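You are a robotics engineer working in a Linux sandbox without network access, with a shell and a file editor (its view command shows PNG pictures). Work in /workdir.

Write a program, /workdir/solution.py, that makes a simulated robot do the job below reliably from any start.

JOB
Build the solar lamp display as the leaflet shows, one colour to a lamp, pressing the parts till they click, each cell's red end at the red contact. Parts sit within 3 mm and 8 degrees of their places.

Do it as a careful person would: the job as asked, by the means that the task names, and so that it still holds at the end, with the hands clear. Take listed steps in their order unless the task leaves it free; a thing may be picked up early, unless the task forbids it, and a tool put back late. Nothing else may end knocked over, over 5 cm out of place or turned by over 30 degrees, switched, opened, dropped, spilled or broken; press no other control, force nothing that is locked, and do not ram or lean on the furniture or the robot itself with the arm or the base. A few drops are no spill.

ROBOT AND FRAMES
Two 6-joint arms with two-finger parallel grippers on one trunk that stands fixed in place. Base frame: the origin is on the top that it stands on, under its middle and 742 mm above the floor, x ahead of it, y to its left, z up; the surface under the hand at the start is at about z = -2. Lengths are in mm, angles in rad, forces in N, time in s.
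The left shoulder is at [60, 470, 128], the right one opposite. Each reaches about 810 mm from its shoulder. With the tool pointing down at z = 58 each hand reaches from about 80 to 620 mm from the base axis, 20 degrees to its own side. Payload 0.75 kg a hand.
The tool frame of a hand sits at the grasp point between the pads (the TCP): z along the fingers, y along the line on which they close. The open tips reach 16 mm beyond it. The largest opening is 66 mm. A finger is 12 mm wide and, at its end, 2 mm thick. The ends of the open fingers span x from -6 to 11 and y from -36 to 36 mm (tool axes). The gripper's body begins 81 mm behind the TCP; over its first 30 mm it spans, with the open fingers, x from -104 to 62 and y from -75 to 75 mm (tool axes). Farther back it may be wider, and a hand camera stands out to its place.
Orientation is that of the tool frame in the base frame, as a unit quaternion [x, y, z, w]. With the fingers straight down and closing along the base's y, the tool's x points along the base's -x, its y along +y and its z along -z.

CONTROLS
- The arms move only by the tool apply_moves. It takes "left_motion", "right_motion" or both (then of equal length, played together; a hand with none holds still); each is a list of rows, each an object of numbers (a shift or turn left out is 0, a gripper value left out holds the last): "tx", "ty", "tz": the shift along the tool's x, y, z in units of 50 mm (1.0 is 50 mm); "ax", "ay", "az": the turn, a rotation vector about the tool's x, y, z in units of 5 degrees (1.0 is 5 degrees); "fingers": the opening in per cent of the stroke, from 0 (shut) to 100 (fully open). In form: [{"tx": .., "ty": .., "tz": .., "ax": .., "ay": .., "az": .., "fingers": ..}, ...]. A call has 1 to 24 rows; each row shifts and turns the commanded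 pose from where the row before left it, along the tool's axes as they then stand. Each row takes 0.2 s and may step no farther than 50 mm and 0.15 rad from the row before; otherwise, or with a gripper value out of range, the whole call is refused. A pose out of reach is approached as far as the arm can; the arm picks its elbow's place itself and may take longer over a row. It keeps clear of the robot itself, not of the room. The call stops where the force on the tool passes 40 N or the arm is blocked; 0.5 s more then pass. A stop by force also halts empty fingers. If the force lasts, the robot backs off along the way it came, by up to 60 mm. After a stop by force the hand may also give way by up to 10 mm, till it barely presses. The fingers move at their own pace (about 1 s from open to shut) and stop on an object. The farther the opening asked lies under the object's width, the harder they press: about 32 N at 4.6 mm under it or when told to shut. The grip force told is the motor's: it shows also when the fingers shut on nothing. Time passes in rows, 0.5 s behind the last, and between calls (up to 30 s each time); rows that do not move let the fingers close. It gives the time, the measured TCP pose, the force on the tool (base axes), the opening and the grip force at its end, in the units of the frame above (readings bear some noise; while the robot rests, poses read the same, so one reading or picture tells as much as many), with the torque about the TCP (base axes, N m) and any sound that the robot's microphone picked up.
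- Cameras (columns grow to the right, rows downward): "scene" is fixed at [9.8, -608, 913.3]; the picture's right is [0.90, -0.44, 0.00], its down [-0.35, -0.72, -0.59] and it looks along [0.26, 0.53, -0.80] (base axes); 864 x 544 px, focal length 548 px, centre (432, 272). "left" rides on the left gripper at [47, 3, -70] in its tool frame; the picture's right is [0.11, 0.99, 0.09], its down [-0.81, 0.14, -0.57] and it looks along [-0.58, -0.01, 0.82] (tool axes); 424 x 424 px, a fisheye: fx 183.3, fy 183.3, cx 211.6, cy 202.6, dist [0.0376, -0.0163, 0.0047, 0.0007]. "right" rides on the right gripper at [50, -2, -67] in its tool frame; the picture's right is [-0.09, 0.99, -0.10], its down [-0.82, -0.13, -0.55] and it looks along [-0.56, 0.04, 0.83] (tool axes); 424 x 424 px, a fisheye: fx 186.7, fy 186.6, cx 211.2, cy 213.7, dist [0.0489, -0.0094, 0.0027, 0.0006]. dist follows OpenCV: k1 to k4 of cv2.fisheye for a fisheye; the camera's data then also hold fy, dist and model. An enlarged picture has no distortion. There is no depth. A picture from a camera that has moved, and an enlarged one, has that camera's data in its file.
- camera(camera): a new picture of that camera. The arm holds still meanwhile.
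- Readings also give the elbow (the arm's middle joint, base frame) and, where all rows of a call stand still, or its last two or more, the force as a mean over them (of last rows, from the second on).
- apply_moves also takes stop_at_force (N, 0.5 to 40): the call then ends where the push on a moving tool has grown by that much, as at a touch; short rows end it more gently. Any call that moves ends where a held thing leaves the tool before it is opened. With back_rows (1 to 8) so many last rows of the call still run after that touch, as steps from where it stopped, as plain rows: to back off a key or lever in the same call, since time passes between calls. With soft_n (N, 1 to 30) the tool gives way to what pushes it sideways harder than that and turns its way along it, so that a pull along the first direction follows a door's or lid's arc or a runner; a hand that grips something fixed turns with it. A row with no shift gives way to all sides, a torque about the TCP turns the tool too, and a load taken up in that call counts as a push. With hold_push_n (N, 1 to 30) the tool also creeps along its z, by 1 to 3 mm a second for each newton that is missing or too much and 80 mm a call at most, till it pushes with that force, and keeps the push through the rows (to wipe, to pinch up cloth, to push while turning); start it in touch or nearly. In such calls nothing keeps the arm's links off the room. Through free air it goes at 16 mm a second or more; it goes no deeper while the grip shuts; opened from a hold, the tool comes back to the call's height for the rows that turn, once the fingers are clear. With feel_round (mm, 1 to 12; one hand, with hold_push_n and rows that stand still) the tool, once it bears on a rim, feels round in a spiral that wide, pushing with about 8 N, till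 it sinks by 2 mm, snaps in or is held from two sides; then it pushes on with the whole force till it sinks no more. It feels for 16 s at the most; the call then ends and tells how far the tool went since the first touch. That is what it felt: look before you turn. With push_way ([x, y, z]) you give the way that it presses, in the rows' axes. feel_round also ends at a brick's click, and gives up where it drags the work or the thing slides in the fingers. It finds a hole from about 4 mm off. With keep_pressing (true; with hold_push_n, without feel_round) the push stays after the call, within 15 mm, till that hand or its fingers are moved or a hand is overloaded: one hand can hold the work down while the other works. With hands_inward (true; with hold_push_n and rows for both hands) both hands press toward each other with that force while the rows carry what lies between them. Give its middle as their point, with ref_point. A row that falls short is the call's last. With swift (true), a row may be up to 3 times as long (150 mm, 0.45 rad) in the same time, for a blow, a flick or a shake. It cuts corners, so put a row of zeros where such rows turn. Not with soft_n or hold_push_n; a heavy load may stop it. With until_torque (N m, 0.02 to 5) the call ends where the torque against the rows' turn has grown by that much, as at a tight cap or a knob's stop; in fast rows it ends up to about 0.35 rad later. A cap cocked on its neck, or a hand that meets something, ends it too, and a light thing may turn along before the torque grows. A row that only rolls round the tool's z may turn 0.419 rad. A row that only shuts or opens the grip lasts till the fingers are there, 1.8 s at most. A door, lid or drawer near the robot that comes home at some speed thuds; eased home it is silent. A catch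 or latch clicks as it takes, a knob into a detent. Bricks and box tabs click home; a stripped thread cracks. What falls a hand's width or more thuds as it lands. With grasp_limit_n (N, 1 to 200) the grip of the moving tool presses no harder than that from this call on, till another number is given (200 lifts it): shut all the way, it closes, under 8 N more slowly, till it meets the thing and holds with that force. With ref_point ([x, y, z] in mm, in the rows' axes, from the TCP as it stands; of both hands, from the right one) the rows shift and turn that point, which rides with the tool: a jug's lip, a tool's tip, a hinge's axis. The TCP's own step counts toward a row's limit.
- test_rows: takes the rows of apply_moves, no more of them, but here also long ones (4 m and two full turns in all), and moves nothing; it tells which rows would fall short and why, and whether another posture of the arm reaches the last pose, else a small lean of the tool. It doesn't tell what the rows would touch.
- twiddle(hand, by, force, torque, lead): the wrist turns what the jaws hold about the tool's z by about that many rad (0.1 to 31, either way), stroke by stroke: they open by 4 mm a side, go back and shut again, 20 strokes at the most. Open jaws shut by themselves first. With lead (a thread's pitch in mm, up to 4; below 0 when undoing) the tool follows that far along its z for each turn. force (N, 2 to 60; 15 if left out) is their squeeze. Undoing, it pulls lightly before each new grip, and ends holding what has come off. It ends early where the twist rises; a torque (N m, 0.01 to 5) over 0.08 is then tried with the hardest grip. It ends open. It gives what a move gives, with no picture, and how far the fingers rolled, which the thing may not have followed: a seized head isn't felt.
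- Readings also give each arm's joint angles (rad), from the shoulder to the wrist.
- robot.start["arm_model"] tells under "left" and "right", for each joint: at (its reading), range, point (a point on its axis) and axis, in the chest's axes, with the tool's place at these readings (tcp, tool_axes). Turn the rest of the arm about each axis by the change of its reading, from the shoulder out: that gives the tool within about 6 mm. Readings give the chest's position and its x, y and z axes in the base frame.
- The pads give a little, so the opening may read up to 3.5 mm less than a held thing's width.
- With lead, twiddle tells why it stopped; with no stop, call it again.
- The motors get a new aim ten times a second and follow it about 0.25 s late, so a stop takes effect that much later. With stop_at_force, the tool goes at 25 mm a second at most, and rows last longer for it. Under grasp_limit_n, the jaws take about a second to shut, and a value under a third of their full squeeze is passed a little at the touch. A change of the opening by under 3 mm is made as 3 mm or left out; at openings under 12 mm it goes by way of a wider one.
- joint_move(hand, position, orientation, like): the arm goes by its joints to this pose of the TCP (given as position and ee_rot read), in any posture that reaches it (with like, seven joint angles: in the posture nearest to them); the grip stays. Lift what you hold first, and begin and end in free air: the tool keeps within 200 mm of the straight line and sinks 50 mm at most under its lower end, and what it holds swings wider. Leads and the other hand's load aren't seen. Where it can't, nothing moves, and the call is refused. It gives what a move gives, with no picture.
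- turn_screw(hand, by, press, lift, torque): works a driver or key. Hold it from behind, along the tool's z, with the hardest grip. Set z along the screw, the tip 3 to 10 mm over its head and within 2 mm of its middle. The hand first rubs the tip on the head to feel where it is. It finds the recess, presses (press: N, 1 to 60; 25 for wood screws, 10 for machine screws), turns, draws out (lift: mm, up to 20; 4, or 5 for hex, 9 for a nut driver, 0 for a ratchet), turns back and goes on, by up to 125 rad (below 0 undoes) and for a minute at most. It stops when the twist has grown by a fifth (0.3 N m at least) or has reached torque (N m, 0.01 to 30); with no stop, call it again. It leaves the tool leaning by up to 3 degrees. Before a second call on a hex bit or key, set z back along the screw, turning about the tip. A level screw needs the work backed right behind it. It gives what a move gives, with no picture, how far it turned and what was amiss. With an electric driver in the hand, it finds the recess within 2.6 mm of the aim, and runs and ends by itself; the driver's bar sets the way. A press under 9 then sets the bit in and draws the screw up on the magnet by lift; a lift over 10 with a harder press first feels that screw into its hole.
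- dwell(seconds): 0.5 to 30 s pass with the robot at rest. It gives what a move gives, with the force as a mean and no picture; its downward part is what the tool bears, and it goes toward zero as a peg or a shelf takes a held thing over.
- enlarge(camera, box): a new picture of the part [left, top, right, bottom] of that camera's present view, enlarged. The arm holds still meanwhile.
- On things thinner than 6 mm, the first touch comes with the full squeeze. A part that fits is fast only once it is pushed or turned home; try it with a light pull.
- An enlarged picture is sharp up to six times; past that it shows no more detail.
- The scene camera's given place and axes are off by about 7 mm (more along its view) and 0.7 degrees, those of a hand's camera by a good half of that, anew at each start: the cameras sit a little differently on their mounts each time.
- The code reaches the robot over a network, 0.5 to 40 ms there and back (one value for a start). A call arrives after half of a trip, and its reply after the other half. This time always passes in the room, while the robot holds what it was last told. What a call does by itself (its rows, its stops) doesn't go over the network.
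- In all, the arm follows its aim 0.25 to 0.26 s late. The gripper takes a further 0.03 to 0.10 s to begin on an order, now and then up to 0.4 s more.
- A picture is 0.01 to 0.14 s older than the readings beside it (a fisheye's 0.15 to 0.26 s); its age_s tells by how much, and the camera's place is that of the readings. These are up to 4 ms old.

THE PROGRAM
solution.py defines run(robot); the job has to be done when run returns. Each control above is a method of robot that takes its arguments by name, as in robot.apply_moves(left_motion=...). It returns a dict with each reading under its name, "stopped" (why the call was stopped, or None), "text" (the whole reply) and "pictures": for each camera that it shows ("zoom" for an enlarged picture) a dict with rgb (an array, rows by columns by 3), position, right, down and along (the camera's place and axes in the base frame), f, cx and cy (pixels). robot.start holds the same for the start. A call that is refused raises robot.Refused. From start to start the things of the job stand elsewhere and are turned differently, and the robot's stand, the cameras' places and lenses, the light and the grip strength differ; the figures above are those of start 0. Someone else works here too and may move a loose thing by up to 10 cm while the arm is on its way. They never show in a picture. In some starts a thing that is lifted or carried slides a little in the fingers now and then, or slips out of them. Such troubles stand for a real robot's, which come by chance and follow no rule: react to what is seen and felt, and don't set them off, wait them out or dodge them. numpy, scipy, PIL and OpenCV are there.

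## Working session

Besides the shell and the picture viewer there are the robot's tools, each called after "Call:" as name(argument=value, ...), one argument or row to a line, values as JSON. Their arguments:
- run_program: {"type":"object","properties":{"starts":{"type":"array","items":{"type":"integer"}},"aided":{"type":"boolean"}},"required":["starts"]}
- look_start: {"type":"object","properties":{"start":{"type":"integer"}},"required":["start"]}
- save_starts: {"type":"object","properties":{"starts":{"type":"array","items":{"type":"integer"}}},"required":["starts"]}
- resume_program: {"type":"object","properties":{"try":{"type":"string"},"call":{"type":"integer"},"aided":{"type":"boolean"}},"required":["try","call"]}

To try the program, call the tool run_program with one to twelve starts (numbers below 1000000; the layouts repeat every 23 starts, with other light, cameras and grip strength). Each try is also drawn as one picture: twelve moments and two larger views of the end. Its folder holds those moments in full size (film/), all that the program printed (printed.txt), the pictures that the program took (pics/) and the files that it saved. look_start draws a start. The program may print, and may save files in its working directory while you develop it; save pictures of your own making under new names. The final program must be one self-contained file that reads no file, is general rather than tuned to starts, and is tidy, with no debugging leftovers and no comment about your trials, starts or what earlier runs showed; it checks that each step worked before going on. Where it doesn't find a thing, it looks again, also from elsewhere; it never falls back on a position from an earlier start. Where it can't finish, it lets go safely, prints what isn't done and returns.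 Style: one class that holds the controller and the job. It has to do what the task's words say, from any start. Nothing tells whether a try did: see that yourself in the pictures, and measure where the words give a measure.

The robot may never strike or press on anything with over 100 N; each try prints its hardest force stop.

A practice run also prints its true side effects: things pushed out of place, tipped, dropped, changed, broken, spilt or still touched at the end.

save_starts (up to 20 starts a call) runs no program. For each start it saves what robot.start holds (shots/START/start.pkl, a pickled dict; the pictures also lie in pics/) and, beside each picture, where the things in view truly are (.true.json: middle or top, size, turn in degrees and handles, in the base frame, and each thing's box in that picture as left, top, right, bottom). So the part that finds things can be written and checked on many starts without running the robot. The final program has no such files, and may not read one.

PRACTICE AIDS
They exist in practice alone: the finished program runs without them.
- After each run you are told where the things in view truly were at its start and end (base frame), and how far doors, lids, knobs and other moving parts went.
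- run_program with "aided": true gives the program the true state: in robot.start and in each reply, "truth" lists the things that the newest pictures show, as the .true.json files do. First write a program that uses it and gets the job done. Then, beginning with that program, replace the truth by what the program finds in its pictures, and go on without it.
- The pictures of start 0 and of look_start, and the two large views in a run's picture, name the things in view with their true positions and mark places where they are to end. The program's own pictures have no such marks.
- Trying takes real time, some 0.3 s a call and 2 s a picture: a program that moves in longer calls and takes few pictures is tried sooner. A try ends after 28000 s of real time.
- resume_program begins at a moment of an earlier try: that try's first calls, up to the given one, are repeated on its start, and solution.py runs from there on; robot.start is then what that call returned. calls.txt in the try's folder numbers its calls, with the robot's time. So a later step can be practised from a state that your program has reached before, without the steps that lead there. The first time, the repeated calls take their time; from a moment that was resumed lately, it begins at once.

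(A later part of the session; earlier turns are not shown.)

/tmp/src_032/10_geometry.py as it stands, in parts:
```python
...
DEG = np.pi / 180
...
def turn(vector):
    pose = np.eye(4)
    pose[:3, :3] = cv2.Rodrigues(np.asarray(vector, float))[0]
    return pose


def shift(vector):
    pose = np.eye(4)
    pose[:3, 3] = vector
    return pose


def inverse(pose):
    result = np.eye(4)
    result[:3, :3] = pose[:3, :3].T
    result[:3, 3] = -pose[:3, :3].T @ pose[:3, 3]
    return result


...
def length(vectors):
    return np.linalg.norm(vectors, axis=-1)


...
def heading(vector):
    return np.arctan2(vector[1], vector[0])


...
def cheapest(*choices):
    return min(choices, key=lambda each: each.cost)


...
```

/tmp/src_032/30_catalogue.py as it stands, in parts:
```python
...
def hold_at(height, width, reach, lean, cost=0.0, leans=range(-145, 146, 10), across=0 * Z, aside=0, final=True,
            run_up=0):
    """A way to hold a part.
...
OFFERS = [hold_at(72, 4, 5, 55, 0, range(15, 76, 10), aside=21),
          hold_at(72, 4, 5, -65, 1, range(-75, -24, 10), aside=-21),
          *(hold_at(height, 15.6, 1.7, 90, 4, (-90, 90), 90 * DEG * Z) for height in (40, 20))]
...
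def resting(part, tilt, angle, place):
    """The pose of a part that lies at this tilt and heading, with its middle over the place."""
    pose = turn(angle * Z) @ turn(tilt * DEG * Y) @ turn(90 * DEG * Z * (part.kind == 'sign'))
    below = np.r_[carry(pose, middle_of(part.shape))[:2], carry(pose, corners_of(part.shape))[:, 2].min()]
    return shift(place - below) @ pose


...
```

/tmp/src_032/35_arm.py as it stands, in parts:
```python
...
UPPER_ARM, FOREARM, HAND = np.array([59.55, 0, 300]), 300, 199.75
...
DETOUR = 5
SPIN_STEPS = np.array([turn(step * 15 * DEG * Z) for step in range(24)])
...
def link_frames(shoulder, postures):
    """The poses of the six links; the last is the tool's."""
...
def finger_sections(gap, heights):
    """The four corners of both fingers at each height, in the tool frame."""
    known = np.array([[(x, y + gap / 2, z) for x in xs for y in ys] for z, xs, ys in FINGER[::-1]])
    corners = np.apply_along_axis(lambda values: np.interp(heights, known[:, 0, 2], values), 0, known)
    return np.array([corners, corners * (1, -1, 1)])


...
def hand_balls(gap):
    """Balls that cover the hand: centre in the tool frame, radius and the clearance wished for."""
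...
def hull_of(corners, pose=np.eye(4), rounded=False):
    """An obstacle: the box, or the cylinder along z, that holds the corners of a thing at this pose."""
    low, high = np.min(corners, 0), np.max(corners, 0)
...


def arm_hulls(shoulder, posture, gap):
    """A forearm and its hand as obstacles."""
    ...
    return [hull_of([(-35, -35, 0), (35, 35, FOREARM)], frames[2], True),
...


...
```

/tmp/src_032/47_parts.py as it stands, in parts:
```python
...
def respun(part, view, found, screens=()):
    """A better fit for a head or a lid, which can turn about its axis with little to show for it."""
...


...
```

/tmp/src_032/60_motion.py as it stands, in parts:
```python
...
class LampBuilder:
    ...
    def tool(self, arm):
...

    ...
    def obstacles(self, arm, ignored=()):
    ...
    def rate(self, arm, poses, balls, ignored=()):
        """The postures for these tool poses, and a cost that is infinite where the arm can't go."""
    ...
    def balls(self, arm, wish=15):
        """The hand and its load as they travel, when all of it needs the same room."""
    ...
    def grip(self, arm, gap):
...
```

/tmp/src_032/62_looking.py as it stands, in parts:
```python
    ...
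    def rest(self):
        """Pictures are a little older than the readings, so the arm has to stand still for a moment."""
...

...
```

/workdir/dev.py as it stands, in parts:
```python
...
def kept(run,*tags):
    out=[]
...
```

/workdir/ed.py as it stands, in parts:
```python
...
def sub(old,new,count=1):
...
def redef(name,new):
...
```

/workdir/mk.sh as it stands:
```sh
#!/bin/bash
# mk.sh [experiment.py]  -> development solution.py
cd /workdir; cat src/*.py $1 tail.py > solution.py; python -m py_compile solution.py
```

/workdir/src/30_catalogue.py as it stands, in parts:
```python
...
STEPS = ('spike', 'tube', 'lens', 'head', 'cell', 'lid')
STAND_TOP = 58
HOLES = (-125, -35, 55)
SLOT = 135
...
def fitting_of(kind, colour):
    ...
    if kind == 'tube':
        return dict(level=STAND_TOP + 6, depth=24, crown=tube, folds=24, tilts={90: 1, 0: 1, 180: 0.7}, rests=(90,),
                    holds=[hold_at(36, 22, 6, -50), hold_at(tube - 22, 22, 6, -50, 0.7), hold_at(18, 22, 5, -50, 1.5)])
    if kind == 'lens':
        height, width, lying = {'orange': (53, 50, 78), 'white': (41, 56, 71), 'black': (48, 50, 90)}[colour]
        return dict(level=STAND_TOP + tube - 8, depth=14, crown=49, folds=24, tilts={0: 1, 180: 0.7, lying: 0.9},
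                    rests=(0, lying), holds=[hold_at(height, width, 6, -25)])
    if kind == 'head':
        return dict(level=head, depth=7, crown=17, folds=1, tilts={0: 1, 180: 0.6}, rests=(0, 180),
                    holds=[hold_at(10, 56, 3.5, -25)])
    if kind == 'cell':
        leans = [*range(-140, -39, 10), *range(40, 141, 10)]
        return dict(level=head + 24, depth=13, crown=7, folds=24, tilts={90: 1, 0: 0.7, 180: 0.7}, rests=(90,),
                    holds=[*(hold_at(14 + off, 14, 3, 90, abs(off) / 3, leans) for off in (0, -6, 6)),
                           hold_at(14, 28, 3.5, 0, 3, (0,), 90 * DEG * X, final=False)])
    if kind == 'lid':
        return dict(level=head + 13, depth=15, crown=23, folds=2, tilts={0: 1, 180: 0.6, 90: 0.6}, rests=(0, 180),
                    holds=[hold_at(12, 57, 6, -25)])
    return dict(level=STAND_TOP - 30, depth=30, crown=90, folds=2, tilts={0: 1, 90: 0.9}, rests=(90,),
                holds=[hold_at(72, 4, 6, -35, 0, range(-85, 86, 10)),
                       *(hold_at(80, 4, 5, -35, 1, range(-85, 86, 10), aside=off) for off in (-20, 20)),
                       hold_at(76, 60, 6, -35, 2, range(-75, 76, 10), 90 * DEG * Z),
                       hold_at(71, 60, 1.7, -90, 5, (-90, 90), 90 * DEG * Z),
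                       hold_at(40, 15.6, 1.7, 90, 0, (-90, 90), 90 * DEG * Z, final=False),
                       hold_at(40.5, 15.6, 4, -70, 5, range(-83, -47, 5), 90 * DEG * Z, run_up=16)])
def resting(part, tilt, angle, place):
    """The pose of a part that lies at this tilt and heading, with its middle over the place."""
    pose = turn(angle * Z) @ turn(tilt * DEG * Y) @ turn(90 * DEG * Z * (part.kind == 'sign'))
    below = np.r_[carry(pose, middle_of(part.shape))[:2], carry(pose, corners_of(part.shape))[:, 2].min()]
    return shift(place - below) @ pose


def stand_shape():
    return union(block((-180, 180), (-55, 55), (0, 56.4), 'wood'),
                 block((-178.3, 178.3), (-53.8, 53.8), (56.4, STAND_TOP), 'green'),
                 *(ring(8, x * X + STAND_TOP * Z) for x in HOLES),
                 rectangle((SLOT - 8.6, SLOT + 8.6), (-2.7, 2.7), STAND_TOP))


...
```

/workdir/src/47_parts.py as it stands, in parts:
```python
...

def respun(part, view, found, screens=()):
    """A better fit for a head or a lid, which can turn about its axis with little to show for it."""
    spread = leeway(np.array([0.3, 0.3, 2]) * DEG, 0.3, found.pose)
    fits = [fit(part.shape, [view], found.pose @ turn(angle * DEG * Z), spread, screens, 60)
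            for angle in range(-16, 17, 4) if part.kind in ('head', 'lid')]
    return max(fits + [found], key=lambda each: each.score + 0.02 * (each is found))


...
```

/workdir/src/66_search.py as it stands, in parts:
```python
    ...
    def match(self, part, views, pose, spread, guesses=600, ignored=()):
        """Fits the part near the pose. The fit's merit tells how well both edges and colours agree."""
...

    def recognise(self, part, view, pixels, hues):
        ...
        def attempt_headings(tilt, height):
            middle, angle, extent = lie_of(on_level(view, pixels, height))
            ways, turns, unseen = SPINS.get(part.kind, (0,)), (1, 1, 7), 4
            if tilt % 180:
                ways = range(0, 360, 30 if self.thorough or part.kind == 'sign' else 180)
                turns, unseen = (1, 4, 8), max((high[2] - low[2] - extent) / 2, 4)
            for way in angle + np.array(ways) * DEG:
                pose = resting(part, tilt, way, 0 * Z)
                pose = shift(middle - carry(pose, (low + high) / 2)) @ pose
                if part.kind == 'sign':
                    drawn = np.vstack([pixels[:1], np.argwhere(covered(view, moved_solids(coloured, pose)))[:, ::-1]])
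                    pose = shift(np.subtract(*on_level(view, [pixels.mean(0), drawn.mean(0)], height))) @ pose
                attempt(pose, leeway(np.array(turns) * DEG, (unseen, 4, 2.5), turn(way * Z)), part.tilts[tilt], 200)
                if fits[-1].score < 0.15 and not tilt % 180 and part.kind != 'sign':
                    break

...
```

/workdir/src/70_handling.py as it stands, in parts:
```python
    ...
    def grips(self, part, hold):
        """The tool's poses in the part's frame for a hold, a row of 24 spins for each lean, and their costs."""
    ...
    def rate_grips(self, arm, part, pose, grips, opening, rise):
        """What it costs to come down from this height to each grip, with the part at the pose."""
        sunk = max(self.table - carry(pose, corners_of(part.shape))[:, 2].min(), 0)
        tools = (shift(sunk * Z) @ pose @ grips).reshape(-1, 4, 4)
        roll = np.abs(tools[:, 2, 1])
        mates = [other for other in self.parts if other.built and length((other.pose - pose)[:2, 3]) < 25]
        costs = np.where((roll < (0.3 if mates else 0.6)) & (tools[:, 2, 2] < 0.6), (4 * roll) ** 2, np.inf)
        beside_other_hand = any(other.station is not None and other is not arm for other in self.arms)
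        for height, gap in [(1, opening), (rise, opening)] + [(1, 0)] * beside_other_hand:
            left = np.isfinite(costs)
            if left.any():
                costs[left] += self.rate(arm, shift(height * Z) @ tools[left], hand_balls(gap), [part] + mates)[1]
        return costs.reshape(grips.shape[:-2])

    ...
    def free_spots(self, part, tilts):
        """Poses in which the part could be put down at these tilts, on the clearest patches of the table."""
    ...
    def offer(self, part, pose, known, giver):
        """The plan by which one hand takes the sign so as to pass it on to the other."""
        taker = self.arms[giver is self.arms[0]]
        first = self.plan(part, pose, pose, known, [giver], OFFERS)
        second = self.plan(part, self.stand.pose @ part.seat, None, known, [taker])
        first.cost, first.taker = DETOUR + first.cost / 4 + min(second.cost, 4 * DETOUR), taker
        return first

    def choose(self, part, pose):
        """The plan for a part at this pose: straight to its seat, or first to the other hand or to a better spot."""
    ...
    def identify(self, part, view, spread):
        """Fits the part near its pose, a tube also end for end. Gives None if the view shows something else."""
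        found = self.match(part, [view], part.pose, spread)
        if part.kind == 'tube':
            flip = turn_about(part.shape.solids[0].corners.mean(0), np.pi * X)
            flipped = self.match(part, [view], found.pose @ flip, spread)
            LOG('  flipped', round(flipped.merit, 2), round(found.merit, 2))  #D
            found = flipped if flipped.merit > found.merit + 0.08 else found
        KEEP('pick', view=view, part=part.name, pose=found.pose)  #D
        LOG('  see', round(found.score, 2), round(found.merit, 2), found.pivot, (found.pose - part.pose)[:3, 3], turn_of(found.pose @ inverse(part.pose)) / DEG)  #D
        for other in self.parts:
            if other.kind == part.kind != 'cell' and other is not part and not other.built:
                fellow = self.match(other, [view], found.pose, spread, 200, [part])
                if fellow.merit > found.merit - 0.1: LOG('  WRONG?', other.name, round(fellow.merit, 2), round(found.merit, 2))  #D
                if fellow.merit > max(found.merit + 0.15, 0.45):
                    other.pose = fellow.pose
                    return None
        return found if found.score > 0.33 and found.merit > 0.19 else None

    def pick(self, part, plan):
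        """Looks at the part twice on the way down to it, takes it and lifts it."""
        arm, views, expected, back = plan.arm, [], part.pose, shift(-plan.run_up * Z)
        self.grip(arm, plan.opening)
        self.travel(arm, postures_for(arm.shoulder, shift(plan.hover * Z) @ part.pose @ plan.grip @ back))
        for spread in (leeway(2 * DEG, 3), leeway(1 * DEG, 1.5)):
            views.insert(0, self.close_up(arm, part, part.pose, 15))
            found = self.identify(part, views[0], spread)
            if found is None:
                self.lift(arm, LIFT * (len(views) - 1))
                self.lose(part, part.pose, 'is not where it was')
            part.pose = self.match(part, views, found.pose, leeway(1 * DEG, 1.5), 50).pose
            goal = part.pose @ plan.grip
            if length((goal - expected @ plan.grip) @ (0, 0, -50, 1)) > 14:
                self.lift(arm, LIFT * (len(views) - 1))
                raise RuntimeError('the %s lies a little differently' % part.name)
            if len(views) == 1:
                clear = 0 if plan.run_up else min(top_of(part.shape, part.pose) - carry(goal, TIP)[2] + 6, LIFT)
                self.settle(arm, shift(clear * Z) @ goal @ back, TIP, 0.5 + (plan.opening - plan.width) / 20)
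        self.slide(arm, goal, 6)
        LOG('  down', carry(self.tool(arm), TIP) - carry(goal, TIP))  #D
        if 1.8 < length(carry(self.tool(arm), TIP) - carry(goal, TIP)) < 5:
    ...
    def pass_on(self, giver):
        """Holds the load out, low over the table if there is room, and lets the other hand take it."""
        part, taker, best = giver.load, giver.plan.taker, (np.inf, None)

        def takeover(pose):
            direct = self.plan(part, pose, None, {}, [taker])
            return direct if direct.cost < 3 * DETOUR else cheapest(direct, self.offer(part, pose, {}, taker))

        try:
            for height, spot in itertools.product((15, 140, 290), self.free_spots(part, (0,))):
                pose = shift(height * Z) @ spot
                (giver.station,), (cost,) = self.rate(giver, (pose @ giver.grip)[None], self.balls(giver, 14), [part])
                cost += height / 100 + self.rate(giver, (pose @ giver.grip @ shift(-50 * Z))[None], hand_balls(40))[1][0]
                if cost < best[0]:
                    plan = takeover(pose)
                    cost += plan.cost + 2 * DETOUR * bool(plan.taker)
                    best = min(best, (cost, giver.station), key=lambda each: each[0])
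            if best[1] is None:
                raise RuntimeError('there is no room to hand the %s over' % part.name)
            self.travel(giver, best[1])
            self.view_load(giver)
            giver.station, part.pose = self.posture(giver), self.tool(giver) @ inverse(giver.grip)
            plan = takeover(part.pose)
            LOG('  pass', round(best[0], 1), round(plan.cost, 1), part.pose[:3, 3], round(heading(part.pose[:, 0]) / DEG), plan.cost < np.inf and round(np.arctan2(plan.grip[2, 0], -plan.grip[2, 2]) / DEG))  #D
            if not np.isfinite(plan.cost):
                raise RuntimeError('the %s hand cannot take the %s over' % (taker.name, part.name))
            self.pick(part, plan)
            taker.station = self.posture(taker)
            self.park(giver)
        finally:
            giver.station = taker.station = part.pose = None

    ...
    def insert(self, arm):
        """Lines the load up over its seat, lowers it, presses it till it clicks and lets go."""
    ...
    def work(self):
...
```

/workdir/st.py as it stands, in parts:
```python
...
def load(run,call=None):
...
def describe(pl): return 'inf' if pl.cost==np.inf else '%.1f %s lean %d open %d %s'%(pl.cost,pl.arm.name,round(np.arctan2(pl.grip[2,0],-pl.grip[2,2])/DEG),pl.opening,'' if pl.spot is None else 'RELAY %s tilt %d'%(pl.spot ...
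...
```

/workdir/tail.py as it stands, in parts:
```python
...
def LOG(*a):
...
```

```bash
cd /workdir && cat src/35_arm.py; cat st.py res.py
```

```text
# ---------------------------------------------------------------- the arm and its hand

SHOULDER = np.array([60, 470, 128.0])
UPPER_ARM, FOREARM, HAND = np.array([59.55, 0, 300]), 300, 199.75
JOINTS = ((0 * Z, Z), (0 * Z, Y), (UPPER_ARM, Y), (FOREARM * Z, Z), (0 * Z, Y), (HAND * Z, Z))
LOWEST, HIGHEST = np.array([[-2.6, -1.5, 0.4, -2.95, 0.3, -2.97], [2.6, 1.15, 3.0, 2.95, 2.12, 2.97]])
STIFFNESS = np.array([250, 275, 220, 45, 90, 20]) * 1e3
FRICTION = np.array([6, 4.6, 4.4, 2.8, 2.5, 5.5]) * 1e-3
WIDEST = 66
LIFT = 50
DETOUR = 5
SPIN_STEPS = np.array([turn(step * 15 * DEG * Z) for step in range(24)])
TIP = np.array([3.7, 0, 16.2])
# Cross sections of a finger: height along the tool, span in x, span in y beyond half the gap.
FINGER = ((16.2, (-1.4, 8.8), (0, 0.9)), (-32.6, (-19.1, 18.4), (4.9, 22.9)),
          (-45.6, (-23.8, 29), (6.25, 28)), (-60, (-29, 36), (4, 28)))


def robot_solids():
    """The fixed parts of the robot that stand on the table."""
    base = union(block((-210, 105), (-107, 107), (-8, 2), None), turned([(70, 0), (70, 90), (45, 200)], None))
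    return union(turned([(60, 0), (60, 45), (40, 110)], None),
                 moved(turned([(25, 0), (25, 400)], None), turn(-16 * DEG * Y)),
                 *(moved(base, shift(SHOULDER * (1, side, 0))) for side in (1, -1))).solids


def link_frames(shoulder, postures):
    """The poses of the six links; the last is the tool's."""
    frame, frames = shift(shoulder), []
    for (offset, axis), angles in zip(JOINTS, np.moveaxis(postures, -1, 0)):
        cross = np.zeros((4, 4))
        cross[:3, :3] = np.cross(np.eye(3), axis)
        frame = frame @ (shift(offset) + np.multiply.outer(np.sin(angles), cross)
                         + np.multiply.outer(1 - np.cos(angles), cross @ cross))
        frames.append(frame)
    return frames


def postures_for(shoulder, poses):
    """The joint angles that put the tool at the poses; a pose out of reach gives a straight arm."""
    x, y, z = np.moveaxis(poses[..., :3, 3] - HAND * poses[..., :3, 2] - shoulder, -1, 0)
    span, upper, crank = np.sqrt(x * x + y * y + z * z), length(UPPER_ARM), heading(UPPER_ARM[[2, 0]])

    def corner(a, b, opposite):
        return np.arccos(np.clip((a * a + b * b - opposite * opposite) / (2 * a * b), -1, 1))

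    postures = np.zeros(span.shape + (6,))
    postures[..., 0] = np.arctan2(y, x)
    postures[..., 1] = np.arccos(z / span) - corner(upper, span, FOREARM) - crank
    postures[..., 2] = np.pi - corner(upper, FOREARM, span) + crank
    wrist = link_frames(shoulder, postures)[2][..., :3, :3].swapaxes(-1, -2) @ poses[..., :3, :3]
    postures[..., 3] = np.arctan2(wrist[..., 1, 2], wrist[..., 0, 2])
    postures[..., 4] = np.arccos(wrist[..., 2, 2].clip(-1, 1))
    postures[..., 5] = np.arctan2(wrist[..., 2, 1], -wrist[..., 2, 0])
    return postures


def strain(postures):
    """A cost that grows near the joints' limits and is infinite beyond them."""
    slack = np.minimum(postures - LOWEST, HIGHEST - postures) / (0.3, 0.3, 0.6, 0.5, 0.4, 0.2)
    return np.where(slack.min(-1) < 0, np.inf, (np.maximum(1 - slack, 0) ** 2).sum(-1))


def bending(frames, place, force):
    """How far a force at this place turns the soft joints."""
    torques = [(np.cross(place - frame[..., :3, 3], force) * (frame[..., :3, :3] @ axis)).sum(-1)
               for frame, (_, axis) in zip(frames, JOINTS)]
    return np.stack(torques, -1) / STIFFNESS


def lead(postures, ways):
    """How far the command has to lie ahead of joints that turn these ways, for weight and friction."""
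    frames = link_frames(0 * Z, postures)
    elbow, wrist, hand = frames[2][..., :3, 3], frames[3][..., :3, 3], (frames[5] @ (-10, 0, -95, 1))[..., :3]
    sag = (bending(frames, elbow, -10 * Z) * (np.arange(6) < 2) + bending(frames, wrist, -3.3 * Z)
           + bending(frames, hand, -4.7 * Z))
    return (FRICTION + 0.4 * np.abs(sag)) * ways - sag


def finger_sections(gap, heights):
    """The four corners of both fingers at each height, in the tool frame."""
    known = np.array([[(x, y + gap / 2, z) for x in xs for y in ys] for z, xs, ys in FINGER[::-1]])
    corners = np.apply_along_axis(lambda values: np.interp(heights, known[:, 0, 2], values), 0, known)
    return np.array([corners, corners * (1, -1, 1)])


def finger_outline(gap):
    """The edges of the fingers that their own camera sees against the background."""
    return union(*(line(start, end, X) for tip, middle, base in finger_sections(gap, [s[0] for s in FINGER[:3]])
                   for start, end in ((tip[0], tip[2]), (tip[3], middle[3]), (tip[0], base[0]))))


def hand_balls(gap):
    """Balls that cover the hand: centre in the tool frame, radius and the clearance wished for."""
    sections = finger_sections(gap, [16, 9, 0, -12, -28, -45, -60])
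    corners = np.vstack([sections.reshape(-1, 3), sections[:, 3:, 1::2].mean(2).reshape(-1, 3)])
    fingers = np.c_[corners, np.zeros(len(corners)), np.interp(corners[:, 2], (-45, 16), (18, 4))]
    rail = [(0, y, -93, 27, 18) for y in (-56, -28, 0, 28, 56)]
    camera = [(53, 0, -79, 16, 16), (40, 0, -105, 20, 16)]
    bracket = [(x, 0, -123, 27, 18) for x in (-40, -66, -92)]
    wrist = [(0, 0, z, 36, 20) for z in (-125, -160, -200)]
    return np.vstack([fingers, rail, camera, bracket, wrist])


def hull_of(corners, pose=np.eye(4), rounded=False):
    """An obstacle: the box, or the cylinder along z, that holds the corners of a thing at this pose."""
    low, high = np.min(corners, 0), np.max(corners, 0)
    return Record(frame=inverse(pose @ shift((low + high) / 2)), half=(high - low) / 2, rounded=rounded)


def arm_hulls(shoulder, posture, gap):
    """A forearm and its hand as obstacles."""
    frames, sections = link_frames(shoulder, posture), finger_sections(gap, [16.2, 6, -8, -30, -60])
    return [hull_of([(-35, -35, 0), (35, 35, FOREARM)], frames[2], True),
            *(hull_of(sections[:, i:i + 2].reshape(-1, 3), frames[5]) for i in range(4)),
            *(hull_of([ball[:3] - ball[3], ball[:3] + ball[3]], frames[5], True) for ball in hand_balls(gap) if ball[3])]


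def barred_hulls():
    """The room round the robot's fixed parts that its controller keeps the commanded hand out of."""
    pillars = [(55, 60, np.eye(4)), (22, 900, shift(35 * X) @ turn(-19 * DEG * Y))]
    for foot in SHOULDER * ((1, 1, 0), (1, -1, 0)):
        pillars += [(radius, height, shift(foot + (x, y, 0))) for x, y, radius, height
                    in ((38, 25, 74, 86), (38, -25, 74, 86), (-14, 0, 111, 86), (0, 0, 52, 165))]
    return [hull_of([(-radius, -radius, -50), (radius, radius, height)], pose, True) for radius, height, pose in pillars]


def distance_to(hull, points):
    local = np.abs(carry(hull.frame, points))
    if hull.rounded:
        local[..., 0], local[..., 1] = np.hypot(local[..., 0], local[..., 1]), 0
    beyond = local - hull.half
    return length(np.maximum(beyond, 0)) + np.minimum(beyond.max(-1), 0)


def room_for(shoulder, postures, balls, hulls):
    """For each posture the least clearance of arm and hand, as a share of that wished for."""
    frames = link_frames(shoulder, postures)
    elbow, wrist = frames[2][:, None, :3, 3], frames[3][:, None, :3, 3]
    hand = balls[:, :3] @ frames[5][:, :3, :3].swapaxes(1, 2) + frames[5][:, None, :3, 3]
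    centres = np.hstack([hand, elbow + np.linspace(0.2, 0.85, 4)[:, None] * (wrist - elbow)])
    radii, wishes = np.vstack([balls[:, 3:], [(35, 30)] * 4]).T
    room = np.full(centres.shape[:2], 5.0)
    outer = np.flatnonzero(radii < 30)
    for start, end in ((shoulder, elbow), (elbow, elbow + 0.75 * (wrist - elbow))):
        offsets, link = centres[:, outer] - start, end - start
        share = (offsets * link).sum(-1) / length(link) ** 2
        apart = length(share.clip(0, 1)[..., None] * link - offsets) - 28 - radii[outer]
        room[:, outer] = np.minimum(room[:, outer], apart / 10)
    middles = centres.mean(0)
    reach = length(centres - middles).max(0) + radii + 3 * wishes
    for hull in hulls:
        near = distance_to(hull, middles) < reach
        room[:, near] = np.minimum(room[:, near], (distance_to(hull, centres[:, near]) - radii[near]) / wishes[near])
    return room.min(1)


def paced(shoulder, corners, stride, keep=False):
    """Postures on from the first corner, with the hand moving a stride at most between them."""
    fine = np.linspace(corners[:-1], corners[1:], 9)
    poses = link_frames(shoulder, fine)[5]
    change = np.diff(poses, axis=0)
    turning = np.maximum(length(length(change[..., :3, :3])) / np.sqrt(2), np.abs(fine[1] - fine[0]).max(-1))
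    efforts = 8 * np.maximum(length(change[..., :3, 3]), 320 * turning).max(0) / stride + 1e-6
    marks = np.r_[0, np.cumsum(np.ceil(efforts) if keep else efforts)]
    stops = np.linspace(0, marks[-1], int(np.ceil(marks[-1])) + 1)[1:]
    return np.array([np.interp(stops, marks, joint) for joint in corners.T]).T


def raised(posture, rise, span):
    """The posture with the wrist higher up, and drawn in to within a span of the shoulder."""
    if not rise:
        return posture
    wrist = link_frames(0 * Z, posture)[3][:3, 3]
    height = min(wrist[2] + rise, span - 100)
    out = np.clip(length(wrist[:2]), 230, np.sqrt(span ** 2 - height ** 2))
    shoulder, elbow = postures_for(0 * Z, shift([out, 0, height + HAND]))[1:3]
    pitch = posture[4] + (posture[1] + posture[2] - shoulder - elbow) * np.cos(posture[3])
    return np.array([posture[0], shoulder, elbow, posture[3], np.clip(pitch, 0.5, 1.6), posture[5]])


from dev import *
import traceback
def load(run,call=None):
    S=[k for k in kept(run,'state') if call in(None,k.call)][0].state
    b=LampBuilder.__new__(LampBuilder); vars(b).update(S); old=b.parts; b.parts=[]; b.list_parts()
    for o,p in zip(old,b.parts): p.pose,p.built=o.pose,o.built
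    b.thorough=False
    for a in b.arms: a.station=None; a.failures=[]
    return b
def describe(pl): return 'inf' if pl.cost==np.inf else '%.1f %s lean %d open %d %s'%(pl.cost,pl.arm.name,round(np.arctan2(pl.grip[2,0],-pl.grip[2,2])/DEG),pl.opening,'' if pl.spot is None else 'RELAY %s tilt %d'%(pl.spot[:3,3],np.arccos(pl.spot[2,2].clip(-1,1))/DEG))
if __name__=='__main__':
  for run in sys.argv[1:]:
    b=load(run)
    for p in b.parts:
        if p.pose is not None: t=time.time(); pl=b.choose(p,p.pose); print(p.name,describe(pl),'%.1fs'%(time.time()-t))
        p.built=True; p.pose=b.stand.pose@p.seat
# res.py run call : appends the saved controller state at that call to the development solution.py
from dev import *
import base64,zlib
S=[k for k in kept(sys.argv[1],'state') if k.call==int(sys.argv[2])][0].state
for t in S['parts']+[S['stand'],S['rack'],S['leaflet']]:
    if t: t.shape=None
for a in S['arms']: a.camera.rgb=None
open('solution.py','a').write('\nRESUME=%r\n'%base64.b64encode(zlib.compress(pickle.dumps(S))))
```

```bash
cd /workdir && cat vw.py dev.py && export OPENBLAS_NUM_THREADS=1 && python vw.py 032_start23 seed,second 860 935 4 300 && cp v/vw.png v/vw1.png && python vw.py 032_start25 seed,second,pick 853 1003 4 300
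```

```text
# vw.py run tag[,tag] first last [cols size] : kept views with their fits
from dev import *
run,tags,a,z=sys.argv[1],sys.argv[2].split(','),int(sys.argv[3]),int(sys.argv[4]); cols=int(sys.argv[5]) if len(sys.argv)>5 else 3; size=int(sys.argv[6]) if len(sys.argv)>6 else 424
K=kept(run); S=[k for k in K if k.tag=='state'][0].state; P={p.name:moved(part_shape(p.kind,p.colour),np.eye(4),S['scale']) for p in S['parts']}
ims=[]
for k in K:
    if k.tag in tags and a<=k.call<=z:
        if k.tag=='local': it=[(k.shape,k.pose),(P[k.part],k.held)]
        elif k.tag=='whole': it=[(S['stand'].shape,k.pose)]
        elif hasattr(k,'part'): it=[(P[k.part],k.pose)]
        else: it=[]
        ims.append(draw(k.view,[] if os.environ.get('RAW') else it,size,False,'%s %d %s'%(k.tag,k.call,getattr(k,'part',''))))
cv2.imwrite('v/vw.png',tile(ims,cols)); print(len(ims))
import glob,pickle,json,time,sys,os
_src=''.join(open(_f).read() for _f in sorted(glob.glob('/workdir/src/*.py')))
open('/tmp/all.py','w').write(_src)
def LOG(*a): print(*a)
def KEEP(*a,**k): pass
exec(compile(_src,'/tmp/all.py','exec'))
np.set_printoptions(precision=2,suppress=True,linewidth=170)
def loadv(p):
    d=json.load(open(p+'.json')); d['rgb']=cv2.imread(p+'.png')[...,::-1].copy(); return view_of(d)
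def tile(ims,cols):
    h=max(i.shape[0] for i in ims);w=max(i.shape[1] for i in ims)
    M=np.zeros(((len(ims)+cols-1)//cols*h,cols*w,3),np.uint8)
    for k,i in enumerate(ims): M[k//cols*h:k//cols*h+i.shape[0],k%cols*w:k%cols*w+i.shape[1]]=i
    return M
def draw(view,items,size=424,crop=True,text='',gamma=0.8):
    P=[project(view,edge_samples(s,p,view,(),900)[0]) for s,p in items]
    H,W=view.rgb.shape[:2]; A=np.vstack(P) if P else np.zeros((0,2))
    if crop and len(A): lo,hi=A.min(0),A.max(0); c=(lo+hi)/2; r=(hi-lo).max()*0.58+5; w=h=size; k=size/(2*r)
    else: c=np.array([W,H])/2-.5; k=size/H; w,h=int(W*k),size
    M=np.array([[k,0,w/2-k*c[0]],[0,k,h/2-k*c[1]]])
    src=(255*(view.rgb[...,::-1]/255)**gamma); src[~view.usable,0]+=50
    im=cv2.warpAffine(src.clip(0,255).astype(np.uint8),M,(w,h),flags=cv2.INTER_CUBIC)
    for i,p in enumerate(P):
        for u in (p@M[:,:2].T+M[:,2]).round().astype(int):
            if 0<=u[0]<w and 0<=u[1]<h: im[u[1],u[0]]=[(0,255,255),(255,0,255),(0,255,0)][i%3]
    cv2.putText(im,text,(3,12),0,0.45,(0,0,255),1)
    return im
def rpose(r,h):
    M=shift(r[h+'_position']); M[:3,:3]=Rotation.from_quat(r[h+'_ee_rot']).as_matrix(); return M
def ortho(v,o,a,b,na,nb,step):
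    A,B=np.meshgrid(np.arange(na)*step,np.arange(nb)*step); p=project(v,np.array(o)+A[...,None]*a+B[...,None]*b).astype(np.float32)
    im=cv2.remap((255*(v.rgb[...,::-1]/255)**.6).astype(np.uint8),p[...,0],p[...,1],cv2.INTER_LINEAR); k=int(100/step); im[::k,::3]=(0,255,255); im[::3,::k]=(0,255,255); return im
def kept(run,*tags):
    out=[]
    with open('/workdir/runs/%s/keep.pkl'%run,'rb') as f:
        while True:
            try: t,n,d=pickle.load(f)
            except Exception: return out
            if t in tags or not tags: out.append(Record(tag=t,call=n,**d))
10
16
```

View /workdir/v/vw1.png

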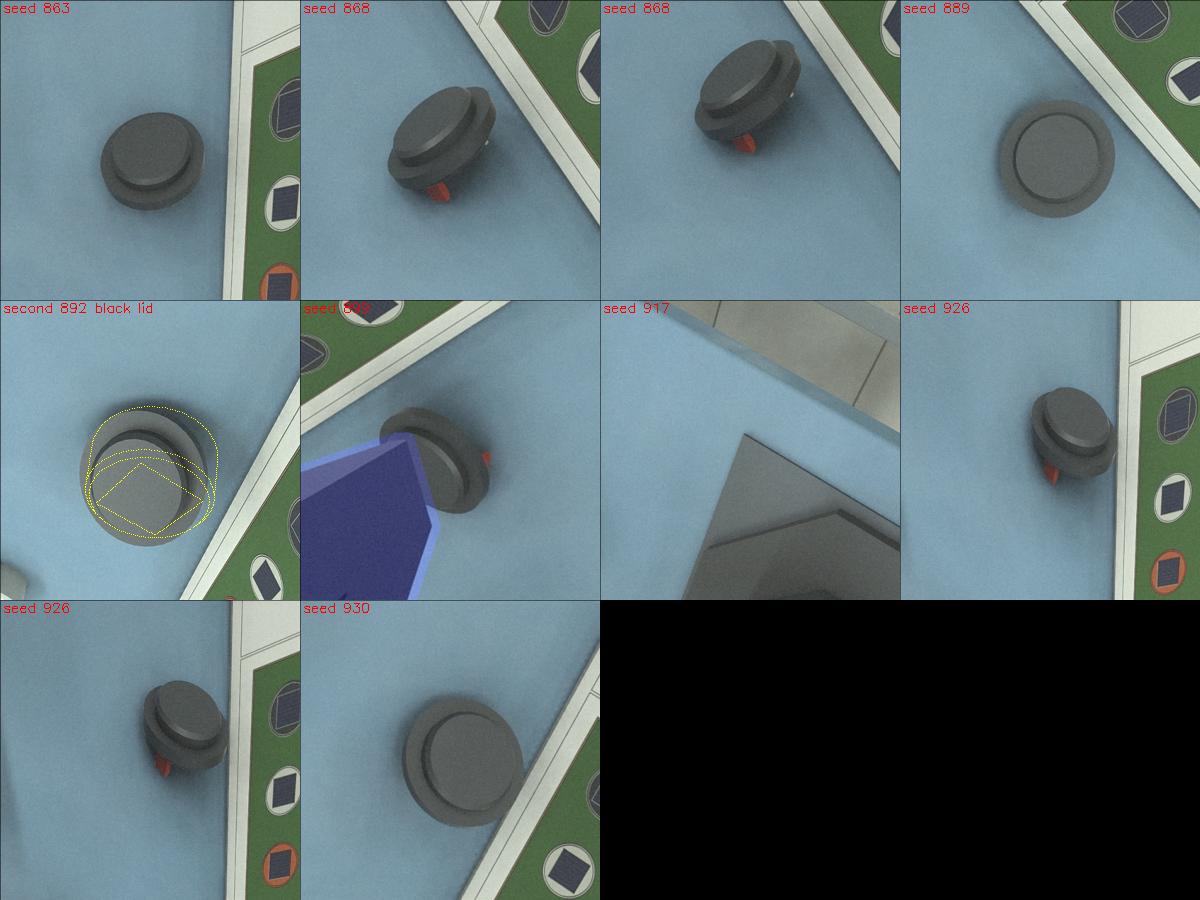

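```bash
cd /workdir && python - <<'E'
import sys; sys.path.insert(0,'/workdir')
from ed import *
sub("STAND_TOP = 58\n","DISCS = ('head', 'lid')\nSTAND_TOP = 58\n")
sub("tilts={0: 1, 180: 0.6}, rests=(0, 180),\n","tilts={0: 1, 180: 0.8, 146: 0.8, 214: 0.8},\n                    rests=(0,),")
sub("rests=(0,),                    holds=[hold_at(10, 56, 3.5, -25)])","rests=(0,), holds=[hold_at(10, 56, 3.5, -25)])")
sub("tilts={0: 1, 180: 0.6, 90: 0.6}, rests=(0, 180),","tilts={0: 1, 180: 0.75, 90: 0.7}, rests=(0,),")
sub("turn(90 * DEG * Z * (part.kind == 'sign'))","turn(90 * DEG * Z * (part.kind in ('head', 'sign')))")
sub("def respun(part, view, found, screens=()):","def respun(part, view, found, screens=(), span=16):")
sub("for angle in range(-16, 17, 4) if part.kind in ('head', 'lid')]","for angle in range(-span, span + 1, 4) if part.kind in DISCS]")
sub("[(1, opening), (rise, opening)] + [(1, 0)] * beside_other_hand","[(1, opening), (rise, opening)] + [(1, max(opening - 16, 0))] * beside_other_hand")
sub('"""The plan by which one hand takes the sign so as to pass it on to the other."""','"""The plan by which one hand takes the part so as to pass it on to the other."""')
sub("known, [giver], OFFERS)","known, [giver], OFFERS if part.kind == 'sign' else None)")
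sub("""        if part.kind == 'sign':
            best = cheapest(best, *(self.offer""","""        if part.kind == 'sign' or overturned(part, pose):
            best = cheapest(best, *(self.offer""")
sub('''def stand_shape():''','''def overturned(part, pose):
    """Whether a head or a lid is off its underside, so that it is in doubt how it is turned about its axis."""
    return part.kind in DISCS and pose[2, 2] < 0.8


def stand_shape():''')
sub("""            found = flipped if flipped.merit > found.merit + 0.08 else found
""","""            found = flipped if flipped.merit > found.merit + 0.08 else found
        if overturned(part, found.pose):
            found = self.match(part, [view], respun(part, view, found, span=90).pose, spread)
""")
sub("arm, views, expected, back = plan.arm, [], part.pose, shift(-plan.run_up * Z)","arm, views, expected, back = plan.arm, [], part.pose @ plan.grip, shift(-plan.run_up * Z)")
sub("shift(plan.hover * Z) @ part.pose @ plan.grip @ back))","shift(plan.hover * Z) @ expected @ back))")
sub("""            goal = part.pose @ plan.grip
            if length((goal - expected @ plan.grip) @ (0, 0, -50, 1)) > 14:""","""            if overturned(part, part.pose):
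                spin = heading(inverse(part.pose) @ expected[:, 1]) - heading(plan.grip[:, 1])
                plan.grip = turn(spin * Z) @ plan.grip
            goal = part.pose @ plan.grip
            if length((goal - expected) @ (0, 0, -50, 1)) > 14:""")
sub('''        """Holds the load out, low over the table if there is room, and lets the other hand take it."""
        part, taker, best = giver.load, giver.plan.taker, (np.inf, None)
''','''        """Holds the load out, low over the table if there is room, and lets the other hand take it.

        The sign is held upright; a head or a lid on edge, so that the other hand gets at its top.
        """
        part, taker, best = giver.load, giver.plan.taker, Record(cost=np.inf)
        tilts, spins = (0,), (0,)
        if part.kind in DISCS:
            tilts, spins = (60, 90), np.array([-35, 0, 35, 145, 180, 215]) * DEG - heading(giver.grip[:, 1])
        poses = np.array([shift(height * Z) @ spot @ turn(spin * Z) for height, spot, spin
                          in itertools.product((15, 140, 290), self.free_spots(part, tilts), spins)])
        stations, costs = self.rate(giver, poses @ giver.grip, self.balls(giver, 14))
        costs += poses[:, 2, 3] / 100 + self.rate(giver, poses @ giver.grip @ shift(-50 * Z), hand_balls(40))[1]
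''')
sub('''            for height, spot in itertools.product((15, 140, 290), self.free_spots(part, (0,))):
                pose = shift(height * Z) @ spot
                (giver.station,), (cost,) = self.rate(giver, (pose @ giver.grip)[None], self.balls(giver, 14), [part])
                cost += height / 100 + self.rate(giver, (pose @ giver.grip @ shift(-50 * Z))[None], hand_balls(40))[1][0]
                if cost < best[0]:
                    plan = takeover(pose)
                    cost += plan.cost + 2 * DETOUR * bool(plan.taker)
                    best = min(best, (cost, giver.station), key=lambda each: each[0])
            if best[1] is None:
                raise RuntimeError('there is no room to hand the %s over' % part.name)
            self.travel(giver, best[1])
''','''            for index in np.argsort(costs)[:300]:
                if costs[index] < best.cost:
                    giver.station = stations[index]
                    plan = takeover(poses[index])
                    cost = costs[index] + plan.cost + 2 * DETOUR * bool(plan.taker)
                    best = cheapest(best, Record(cost=cost, station=giver.station))
            if not np.isfinite(best.cost):
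                raise RuntimeError('there is no room to hand the %s over' % part.name)
            self.travel(giver, best.station)
''')
sub("LOG('  pass', round(best[0], 1),","LOG('  pass', round(best.cost, 1),")
E
cat > /tmp/n1.py <<'E'
import sys; sys.path.insert(0,'/workdir')
from st import *
for run,name,place,tilt in (('032_start8','white lid',(474,-232),180),('032_start23','black head',(482,-78),146),('032_start25','black head',(596,-455),180),('032_start24','orange lid',(274,-437),180)):
    call=kept(run,'state')[-1].call
    b=load(run,call); p=[q for q in b.parts if q.name==name][0]
    p.pose=resting(p,tilt,1.0,np.array([*place,b.table]))
    b.reading={'left_finger_gap':57,'right_finger_gap':57}
    t=time.time(); pl=b.choose(p,p.pose); print(name,describe(pl),pl.taker and pl.taker.name,'%.1fs'%(time.time()-t))
    g=pl.arm; g.load,g.grip,g.plan=p,pl.grip,pl; p.pose=None
    def travel(arm,q): b.q=q; print(' station',q, link_frames(arm.shoulder,q)[5][:3].round(2).tolist())
    b.travel=travel; b.view_load=lambda a:None; b.posture=lambda a:b.q
    def pick(part,plan): print(' take',describe(plan),(part.pose@plan.grip)[:3].round(2).tolist(), part.pose[2,2]); raise KeyError
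    b.pick=pick
    t=time.time()
    try: b.pass_on(g)
    except KeyError: pass
    print(' %.1fs'%(time.time()-t))
E
export OPENBLAS_NUM_THREADS=1; python /tmp/n1.py
```

```text
white lid 7.2 right lean -145 open 66 RELAY [ 474.   -232.     15.18] tilt 180 left 2.7sTraceback (most recent call last):
  File "/tmp/n1.py", line 15, in <module>
    try: b.pass_on(g)
         ~~~~~~~~~^^^
  File "/tmp/all.py", line 1697, in pass_on
    raise RuntimeError('there is no room to hand the %s over' % part.name)
RuntimeError: there is no room to hand the white lid over
```

```bash
cd /workdir && cat > /tmp/n2.py <<'E'
import sys; sys.path.insert(0,'/workdir')
from st import *
run,name,place,tilt='032_start8','white lid',(474,-232),180
call=kept(run,'state')[-1].call
b=load(run,call); p=[q for q in b.parts if q.name==name][0]
p.pose=resting(p,tilt,1.0,np.array([*place,b.table]))
b.reading={'left_finger_gap':57,'right_finger_gap':57}
pl=b.choose(p,p.pose); g=pl.arm; g.load,g.grip,g.plan=p,pl.grip,pl; p.pose=None
for tilt in (45,60,90,110):
 for s in (-50,-35,0,35,50,130,145,180,215,230):
  poses=np.array([shift(h*Z)@spot@turn((s*DEG-heading(g.grip[:,1]))*Z) for h in (15,140,290) for spot in b.free_spots(p,(tilt,))])
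  st,c=b.rate(g,poses@g.grip,b.balls(g,14)); R=[]
  for i in np.argsort(c)[:25]:
    if c[i]<np.inf:
        g.station=st[i]; R.append(b.plan(p,poses[i],None,{},[pl.taker]).cost); g.station=None
  print(tilt,s,np.isfinite(c).sum(),np.sort(R)[:3])
print(poses[::12,:3,3][:5])
E
export OPENBLAS_NUM_THREADS=1; python /tmp/n2.py
```

```text
45 -50 11 [inf inf inf]
45 -35 14 [inf inf inf]
45 0 30 [inf inf inf]
45 35 46 [inf inf inf]
45 50 45 [inf inf inf]
45 130 51 [inf inf inf]
45 145 48 [inf inf inf]
45 180 31 [inf inf inf]
45 215 13 [inf inf inf]
45 230 9 [inf inf inf]
60 -50 20 [inf inf inf]
60 -35 23 [inf inf inf]
60 0 49 [inf inf inf]
60 35 50 [inf inf inf]
60 50 51 [inf inf inf]
60 130 53 [inf inf inf]
60 145 51 [inf inf inf]
60 180 42 [inf inf inf]
60 215 18 [inf inf inf]
60 230 15 [inf inf inf]
90 -50 52 [inf inf inf]
90 -35 59 [inf inf inf]
90 0 59 [inf inf inf]
90 35 83 [inf inf inf]
90 50 88 [inf inf inf]
90 130 92 [inf inf inf]
90 145 85 [inf inf inf]
90 180 58 [inf inf inf]
90 215 58 [inf inf inf]
90 230 56 [inf inf inf]
110 -50 57 [inf inf inf]
110 -35 62 [inf inf inf]
110 0 58 [inf inf inf]
110 35 100 [inf inf inf]
110 50 100 [inf inf inf]
110 130 102 [inf inf inf]
110 145 95 [inf inf inf]
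110 180 59 [inf inf inf]
110 215 62 [inf inf inf]
110 230 60 [inf inf inf]
[[ 228.52  -20.     41.36]
 [ 368.52  -80.     41.36]
 [ 168.52 -160.     41.36]
 [ 308.52 -220.     41.36]
 [ 468.52 -200.     41.36]]
```

```bash
cd /workdir && cat > /tmp/n2.py <<'E'
import sys; sys.path.insert(0,'/workdir')
from st import *
run,name,place,tilt='032_start8','white lid',(474,-232),180
call=kept(run,'state')[-1].call
b=load(run,call); p=[q for q in b.parts if q.name==name][0]
p.pose=resting(p,tilt,1.0,np.array([*place,b.table]))
b.reading={'left_finger_gap':57,'right_finger_gap':57}
pl=b.choose(p,p.pose); g=pl.arm; g.load,g.grip,g.plan=p,pl.grip,pl; p.pose=None; T=pl.taker
poses=np.array([shift(h*Z)@spot@turn((0*DEG-heading(g.grip[:,1]))*Z) for h in (15,140,290) for spot in b.free_spots(p,(90,))])
st,c=b.rate(g,poses@g.grip,b.balls(g,14)); G,gc=b.grips(p,p.holds[0])
for i in np.argsort(c)[:59:3]:
    g.station=None; a=b.rate_grips(T,p,poses[i],G,66,50); s=b.rate_grips(T,p,b.stand.pose@p.seat,G,66,40)
    g.station=st[i]; a2=b.rate_grips(T,p,poses[i],G,66,50); s2=b.rate_grips(T,p,b.stand.pose@p.seat,G,66,40)
    L=np.array(p.holds[0].leans)
    print(poses[i][:3,3].round(),poses[i][:3,2],c[i].round(1),[np.isfinite(x).sum() for x in (a,a2,s,s2)],L[np.isfinite(a2).any(1)],L[np.isfinite(s2).any(1)][[0,-1]] if np.isfinite(s2).any() else '')
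E
export OPENBLAS_NUM_THREADS=1; python /tmp/n2.py
```

```text
[234. -31. 161.] [0.5  0.87 0.  ] 0.0 [np.int64(46), np.int64(0), np.int64(222), np.int64(222)] [] [-115  105]
[ 469. -206.  161.] [0.87 0.5  0.  ] 0.0 [np.int64(0), np.int64(0), np.int64(222), np.int64(222)] [] [-115  105]
[251. -26. 311.] [-0.87  0.5   0.  ] 0.0 [np.int64(94), np.int64(0), np.int64(222), np.int64(222)] [] [-115  105]
[374. -91. 161.] [0.5  0.87 0.  ] 0.0 [np.int64(53), np.int64(0), np.int64(222), np.int64(222)] [] [-115  105]
[369. -86. 161.] [0.87 0.5  0.  ] 0.0 [np.int64(12), np.int64(0), np.int64(222), np.int64(222)] [] [-115  105]
[374. -91. 311.] [0.5  0.87 0.  ] 0.0 [np.int64(17), np.int64(0), np.int64(222), np.int64(222)] [] [-115  105]
[ 309. -226.  311.] [0.87 0.5  0.  ] 0.0 [np.int64(0), np.int64(0), np.int64(222), np.int64(222)] [] [-115  105]
[386. -91. 311.] [-0.5   0.87  0.  ] 0.0 [np.int64(15), np.int64(0), np.int64(222), np.int64(222)] [] [-115  105]
[ 331. -226.  161.] [-0.87  0.5   0.  ] 0.0 [np.int64(0), np.int64(0), np.int64(222), np.int64(222)] [] [-115  105]
[ 486. -211.  311.] [-0.5   0.87  0.  ] 0.0 [np.int64(0), np.int64(0), np.int64(222), np.int64(222)] [] [-115  105]
[ 326. -231.  161.] [-0.5   0.87  0.  ] 0.0 [np.int64(13), np.int64(0), np.int64(222), np.int64(222)] [] [-115  105]
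[ 192. -160.  161.] [-1.  0.  0.] 0.1 [np.int64(11), np.int64(0), np.int64(222), np.int64(222)] [] [-115  105]
[ 331. -226.  311.] [-0.87  0.5   0.  ] 0.1 [np.int64(0), np.int64(0), np.int64(222), np.int64(222)] [] [-115  105]
[ 308. -220.  161.] [1. 0. 0.] 0.1 [np.int64(0), np.int64(0), np.int64(222), np.int64(222)] [] [-115  105]
[ 169. -166.  311.] [0.87 0.5  0.  ] 0.2 [np.int64(4), np.int64(0), np.int64(222), np.int64(222)] [] [-115  105]
[ 308. -220.  311.] [1. 0. 0.] 0.2 [np.int64(0), np.int64(0), np.int64(222), np.int64(222)] [] [-115  105]
[ 474. -211.  311.] [0.5  0.87 0.  ] 0.4 [np.int64(0), np.int64(0), np.int64(222), np.int64(222)] [] [-115  105]
[ 474. -211.  161.] [0.5  0.87 0.  ] 0.6 [np.int64(0), np.int64(0), np.int64(222), np.int64(222)] [] [-115  105]
[380. -92. 311.] [0. 1. 0.] 1.1 [np.int64(62), np.int64(0), np.int64(222), np.int64(222)] [] [-115  105]
[252. -20. 311.] [-1.  0.  0.] 2.1 [np.int64(88), np.int64(0), np.int64(222), np.int64(222)] [] [-115  105]
```

```bash
cd /workdir && python - <<'E'
import sys; sys.path.insert(0,'/workdir')
from ed import *
redef('arm_hulls','''def arm_hulls(shoulder, posture, gap):
    """A forearm and its hand as obstacles. Fingers that are close together count as one."""
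    frames, sections = link_frames(shoulder, posture), finger_sections(gap, [16.2, 6, -8, -30, -60])
    fingers, balls = sections if gap > 30 else [np.hstack(sections)], hand_balls(gap)
    return [hull_of([(-35, -35, 0), (35, 35, FOREARM)], frames[2], True),
            *(hull_of(np.vstack(pair), frames[5]) for finger in fingers for pair in zip(finger, finger[1:])),
            *(hull_of([ball[:3] - ball[3], ball[:3] + ball[3]], frames[5], True) for ball in balls if ball[3])]
''')
E
export OPENBLAS_NUM_THREADS=1; python /tmp/n1.py
```

```text
white lid 7.2 right lean -145 open 66 RELAY [ 474.   -232.     15.18] tilt 180 left 2.6s
 station [0.83 0.61 2.03 2.17 1.73 2.34] [[0.84, -0.43, -0.33, 239.96], [0.46, 0.25, 0.85, -30.23], [-0.29, -0.87, 0.41, 159.8]]
  pass 1.6 0.0 [249.17 -25.29 156.63] -58 -25
 take 0.0 left lean -25 open 66  [[0.71, -0.5, 0.5, 232.03], [-0.41, -0.87, -0.29, -15.4], [0.57, -0.0, -0.82, 169.15]] 0.4999999999999998
 7.7s
black head 7.6 right lean -145 open 66 RELAY [477.49 -85.02  24.88] tilt 146 left 4.4s
 station [ 2.05 -0.39  2.52 -1.23  1.17  1.31] [[0.12, -0.71, 0.69, 108.42], [-0.73, 0.41, 0.54, -188.22], [-0.67, -0.57, -0.47, 174.34]]
  pass 2.6 0.8 [ 112.54 -192.92  165.89] 150 -25
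 take 0.8 left lean -25 open 66  [[-0.08, -0.85, -0.52, 124.53], [-0.44, 0.49, -0.75, -172.86], [0.89, 0.17, -0.42, 167.87]] -4.5407544019136463e-17
 7.1s
black head 7.1 right lean -135 open 66 RELAY [ 596.   -455.     25.31] tilt 180 left 2.6s
 station [ 1.79  0.21  2.14 -1.76  1.18  1.84] [[0.19, -0.57, 0.8, 147.02], [-0.48, 0.66, 0.58, -29.18], [-0.86, -0.5, -0.15, 166.87]]
  pass 3.7 2.2 [153.27 -31.66 156.47] -40 -25
 take 2.2 left lean -25 open 66  [[-0.31, 0.89, -0.33, 163.29], [0.23, -0.27, -0.93, -12.6], [-0.92, -0.37, -0.12, 166.78]] 0.5
 15.2s
orange lid 7.3 right lean -145 open 66 RELAY [ 274.  -437.    20.6] tilt 180 left 2.8s
 station [ 0.6   0.73  1.1   1.26  1.42 -0.74] [[-0.67, -0.57, -0.47, 407.28], [-0.57, -0.0, 0.82, -5.91], [-0.47, 0.82, -0.33, 170.51]]
  pass 1.8 0.1 [400.   -10.8  165.42] 180 -25
 take 0.1 left lean -25 open 66  [[-0.08, -1.0, 0.04, 399.92], [-0.42, -0.0, -0.91, 11.13], [0.9, -0.09, -0.42, 166.37]] 7.125820861724605e-17
 2.4s
```

```bash
cd /workdir && cat > x9.py <<'E'


def exp(b):
    rng = np.random.default_rng(int(abs(b.reading['left_position'][0]) * 10)); done = set(); travel = b.travel
    def dropping(arm, goal):
        if arm.load and arm.load.name not in done:
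            done.add(arm.load.name); part = arm.load
            if part.kind in DISCS and rng.random() < 0.7:
                poses = np.array([shift(h * Z) @ s @ q for h in (40, 80, 120, 160) for s in b.free_spots(part, (125,)) for q in SPIN_STEPS[::2]])
                Q, C = b.rate(arm, poses @ arm.grip, b.balls(arm, 14)); C += poses[:, 2, 3] / 30
                if np.isfinite(C.min()):
                    travel(arm, Q[C.argmin()])
                    LOG('DROP', arm.load.name, b.tool(arm)[:3, 3]); b.grip(arm, 66); b.rest(); b.grip(arm, 0)
                    raise RuntimeError('dropped on purpose')
        travel(arm, goal)
    b.travel = dropping
    b.work()
E
./mk.sh x9.py; echo ok
```

```text
ok
```

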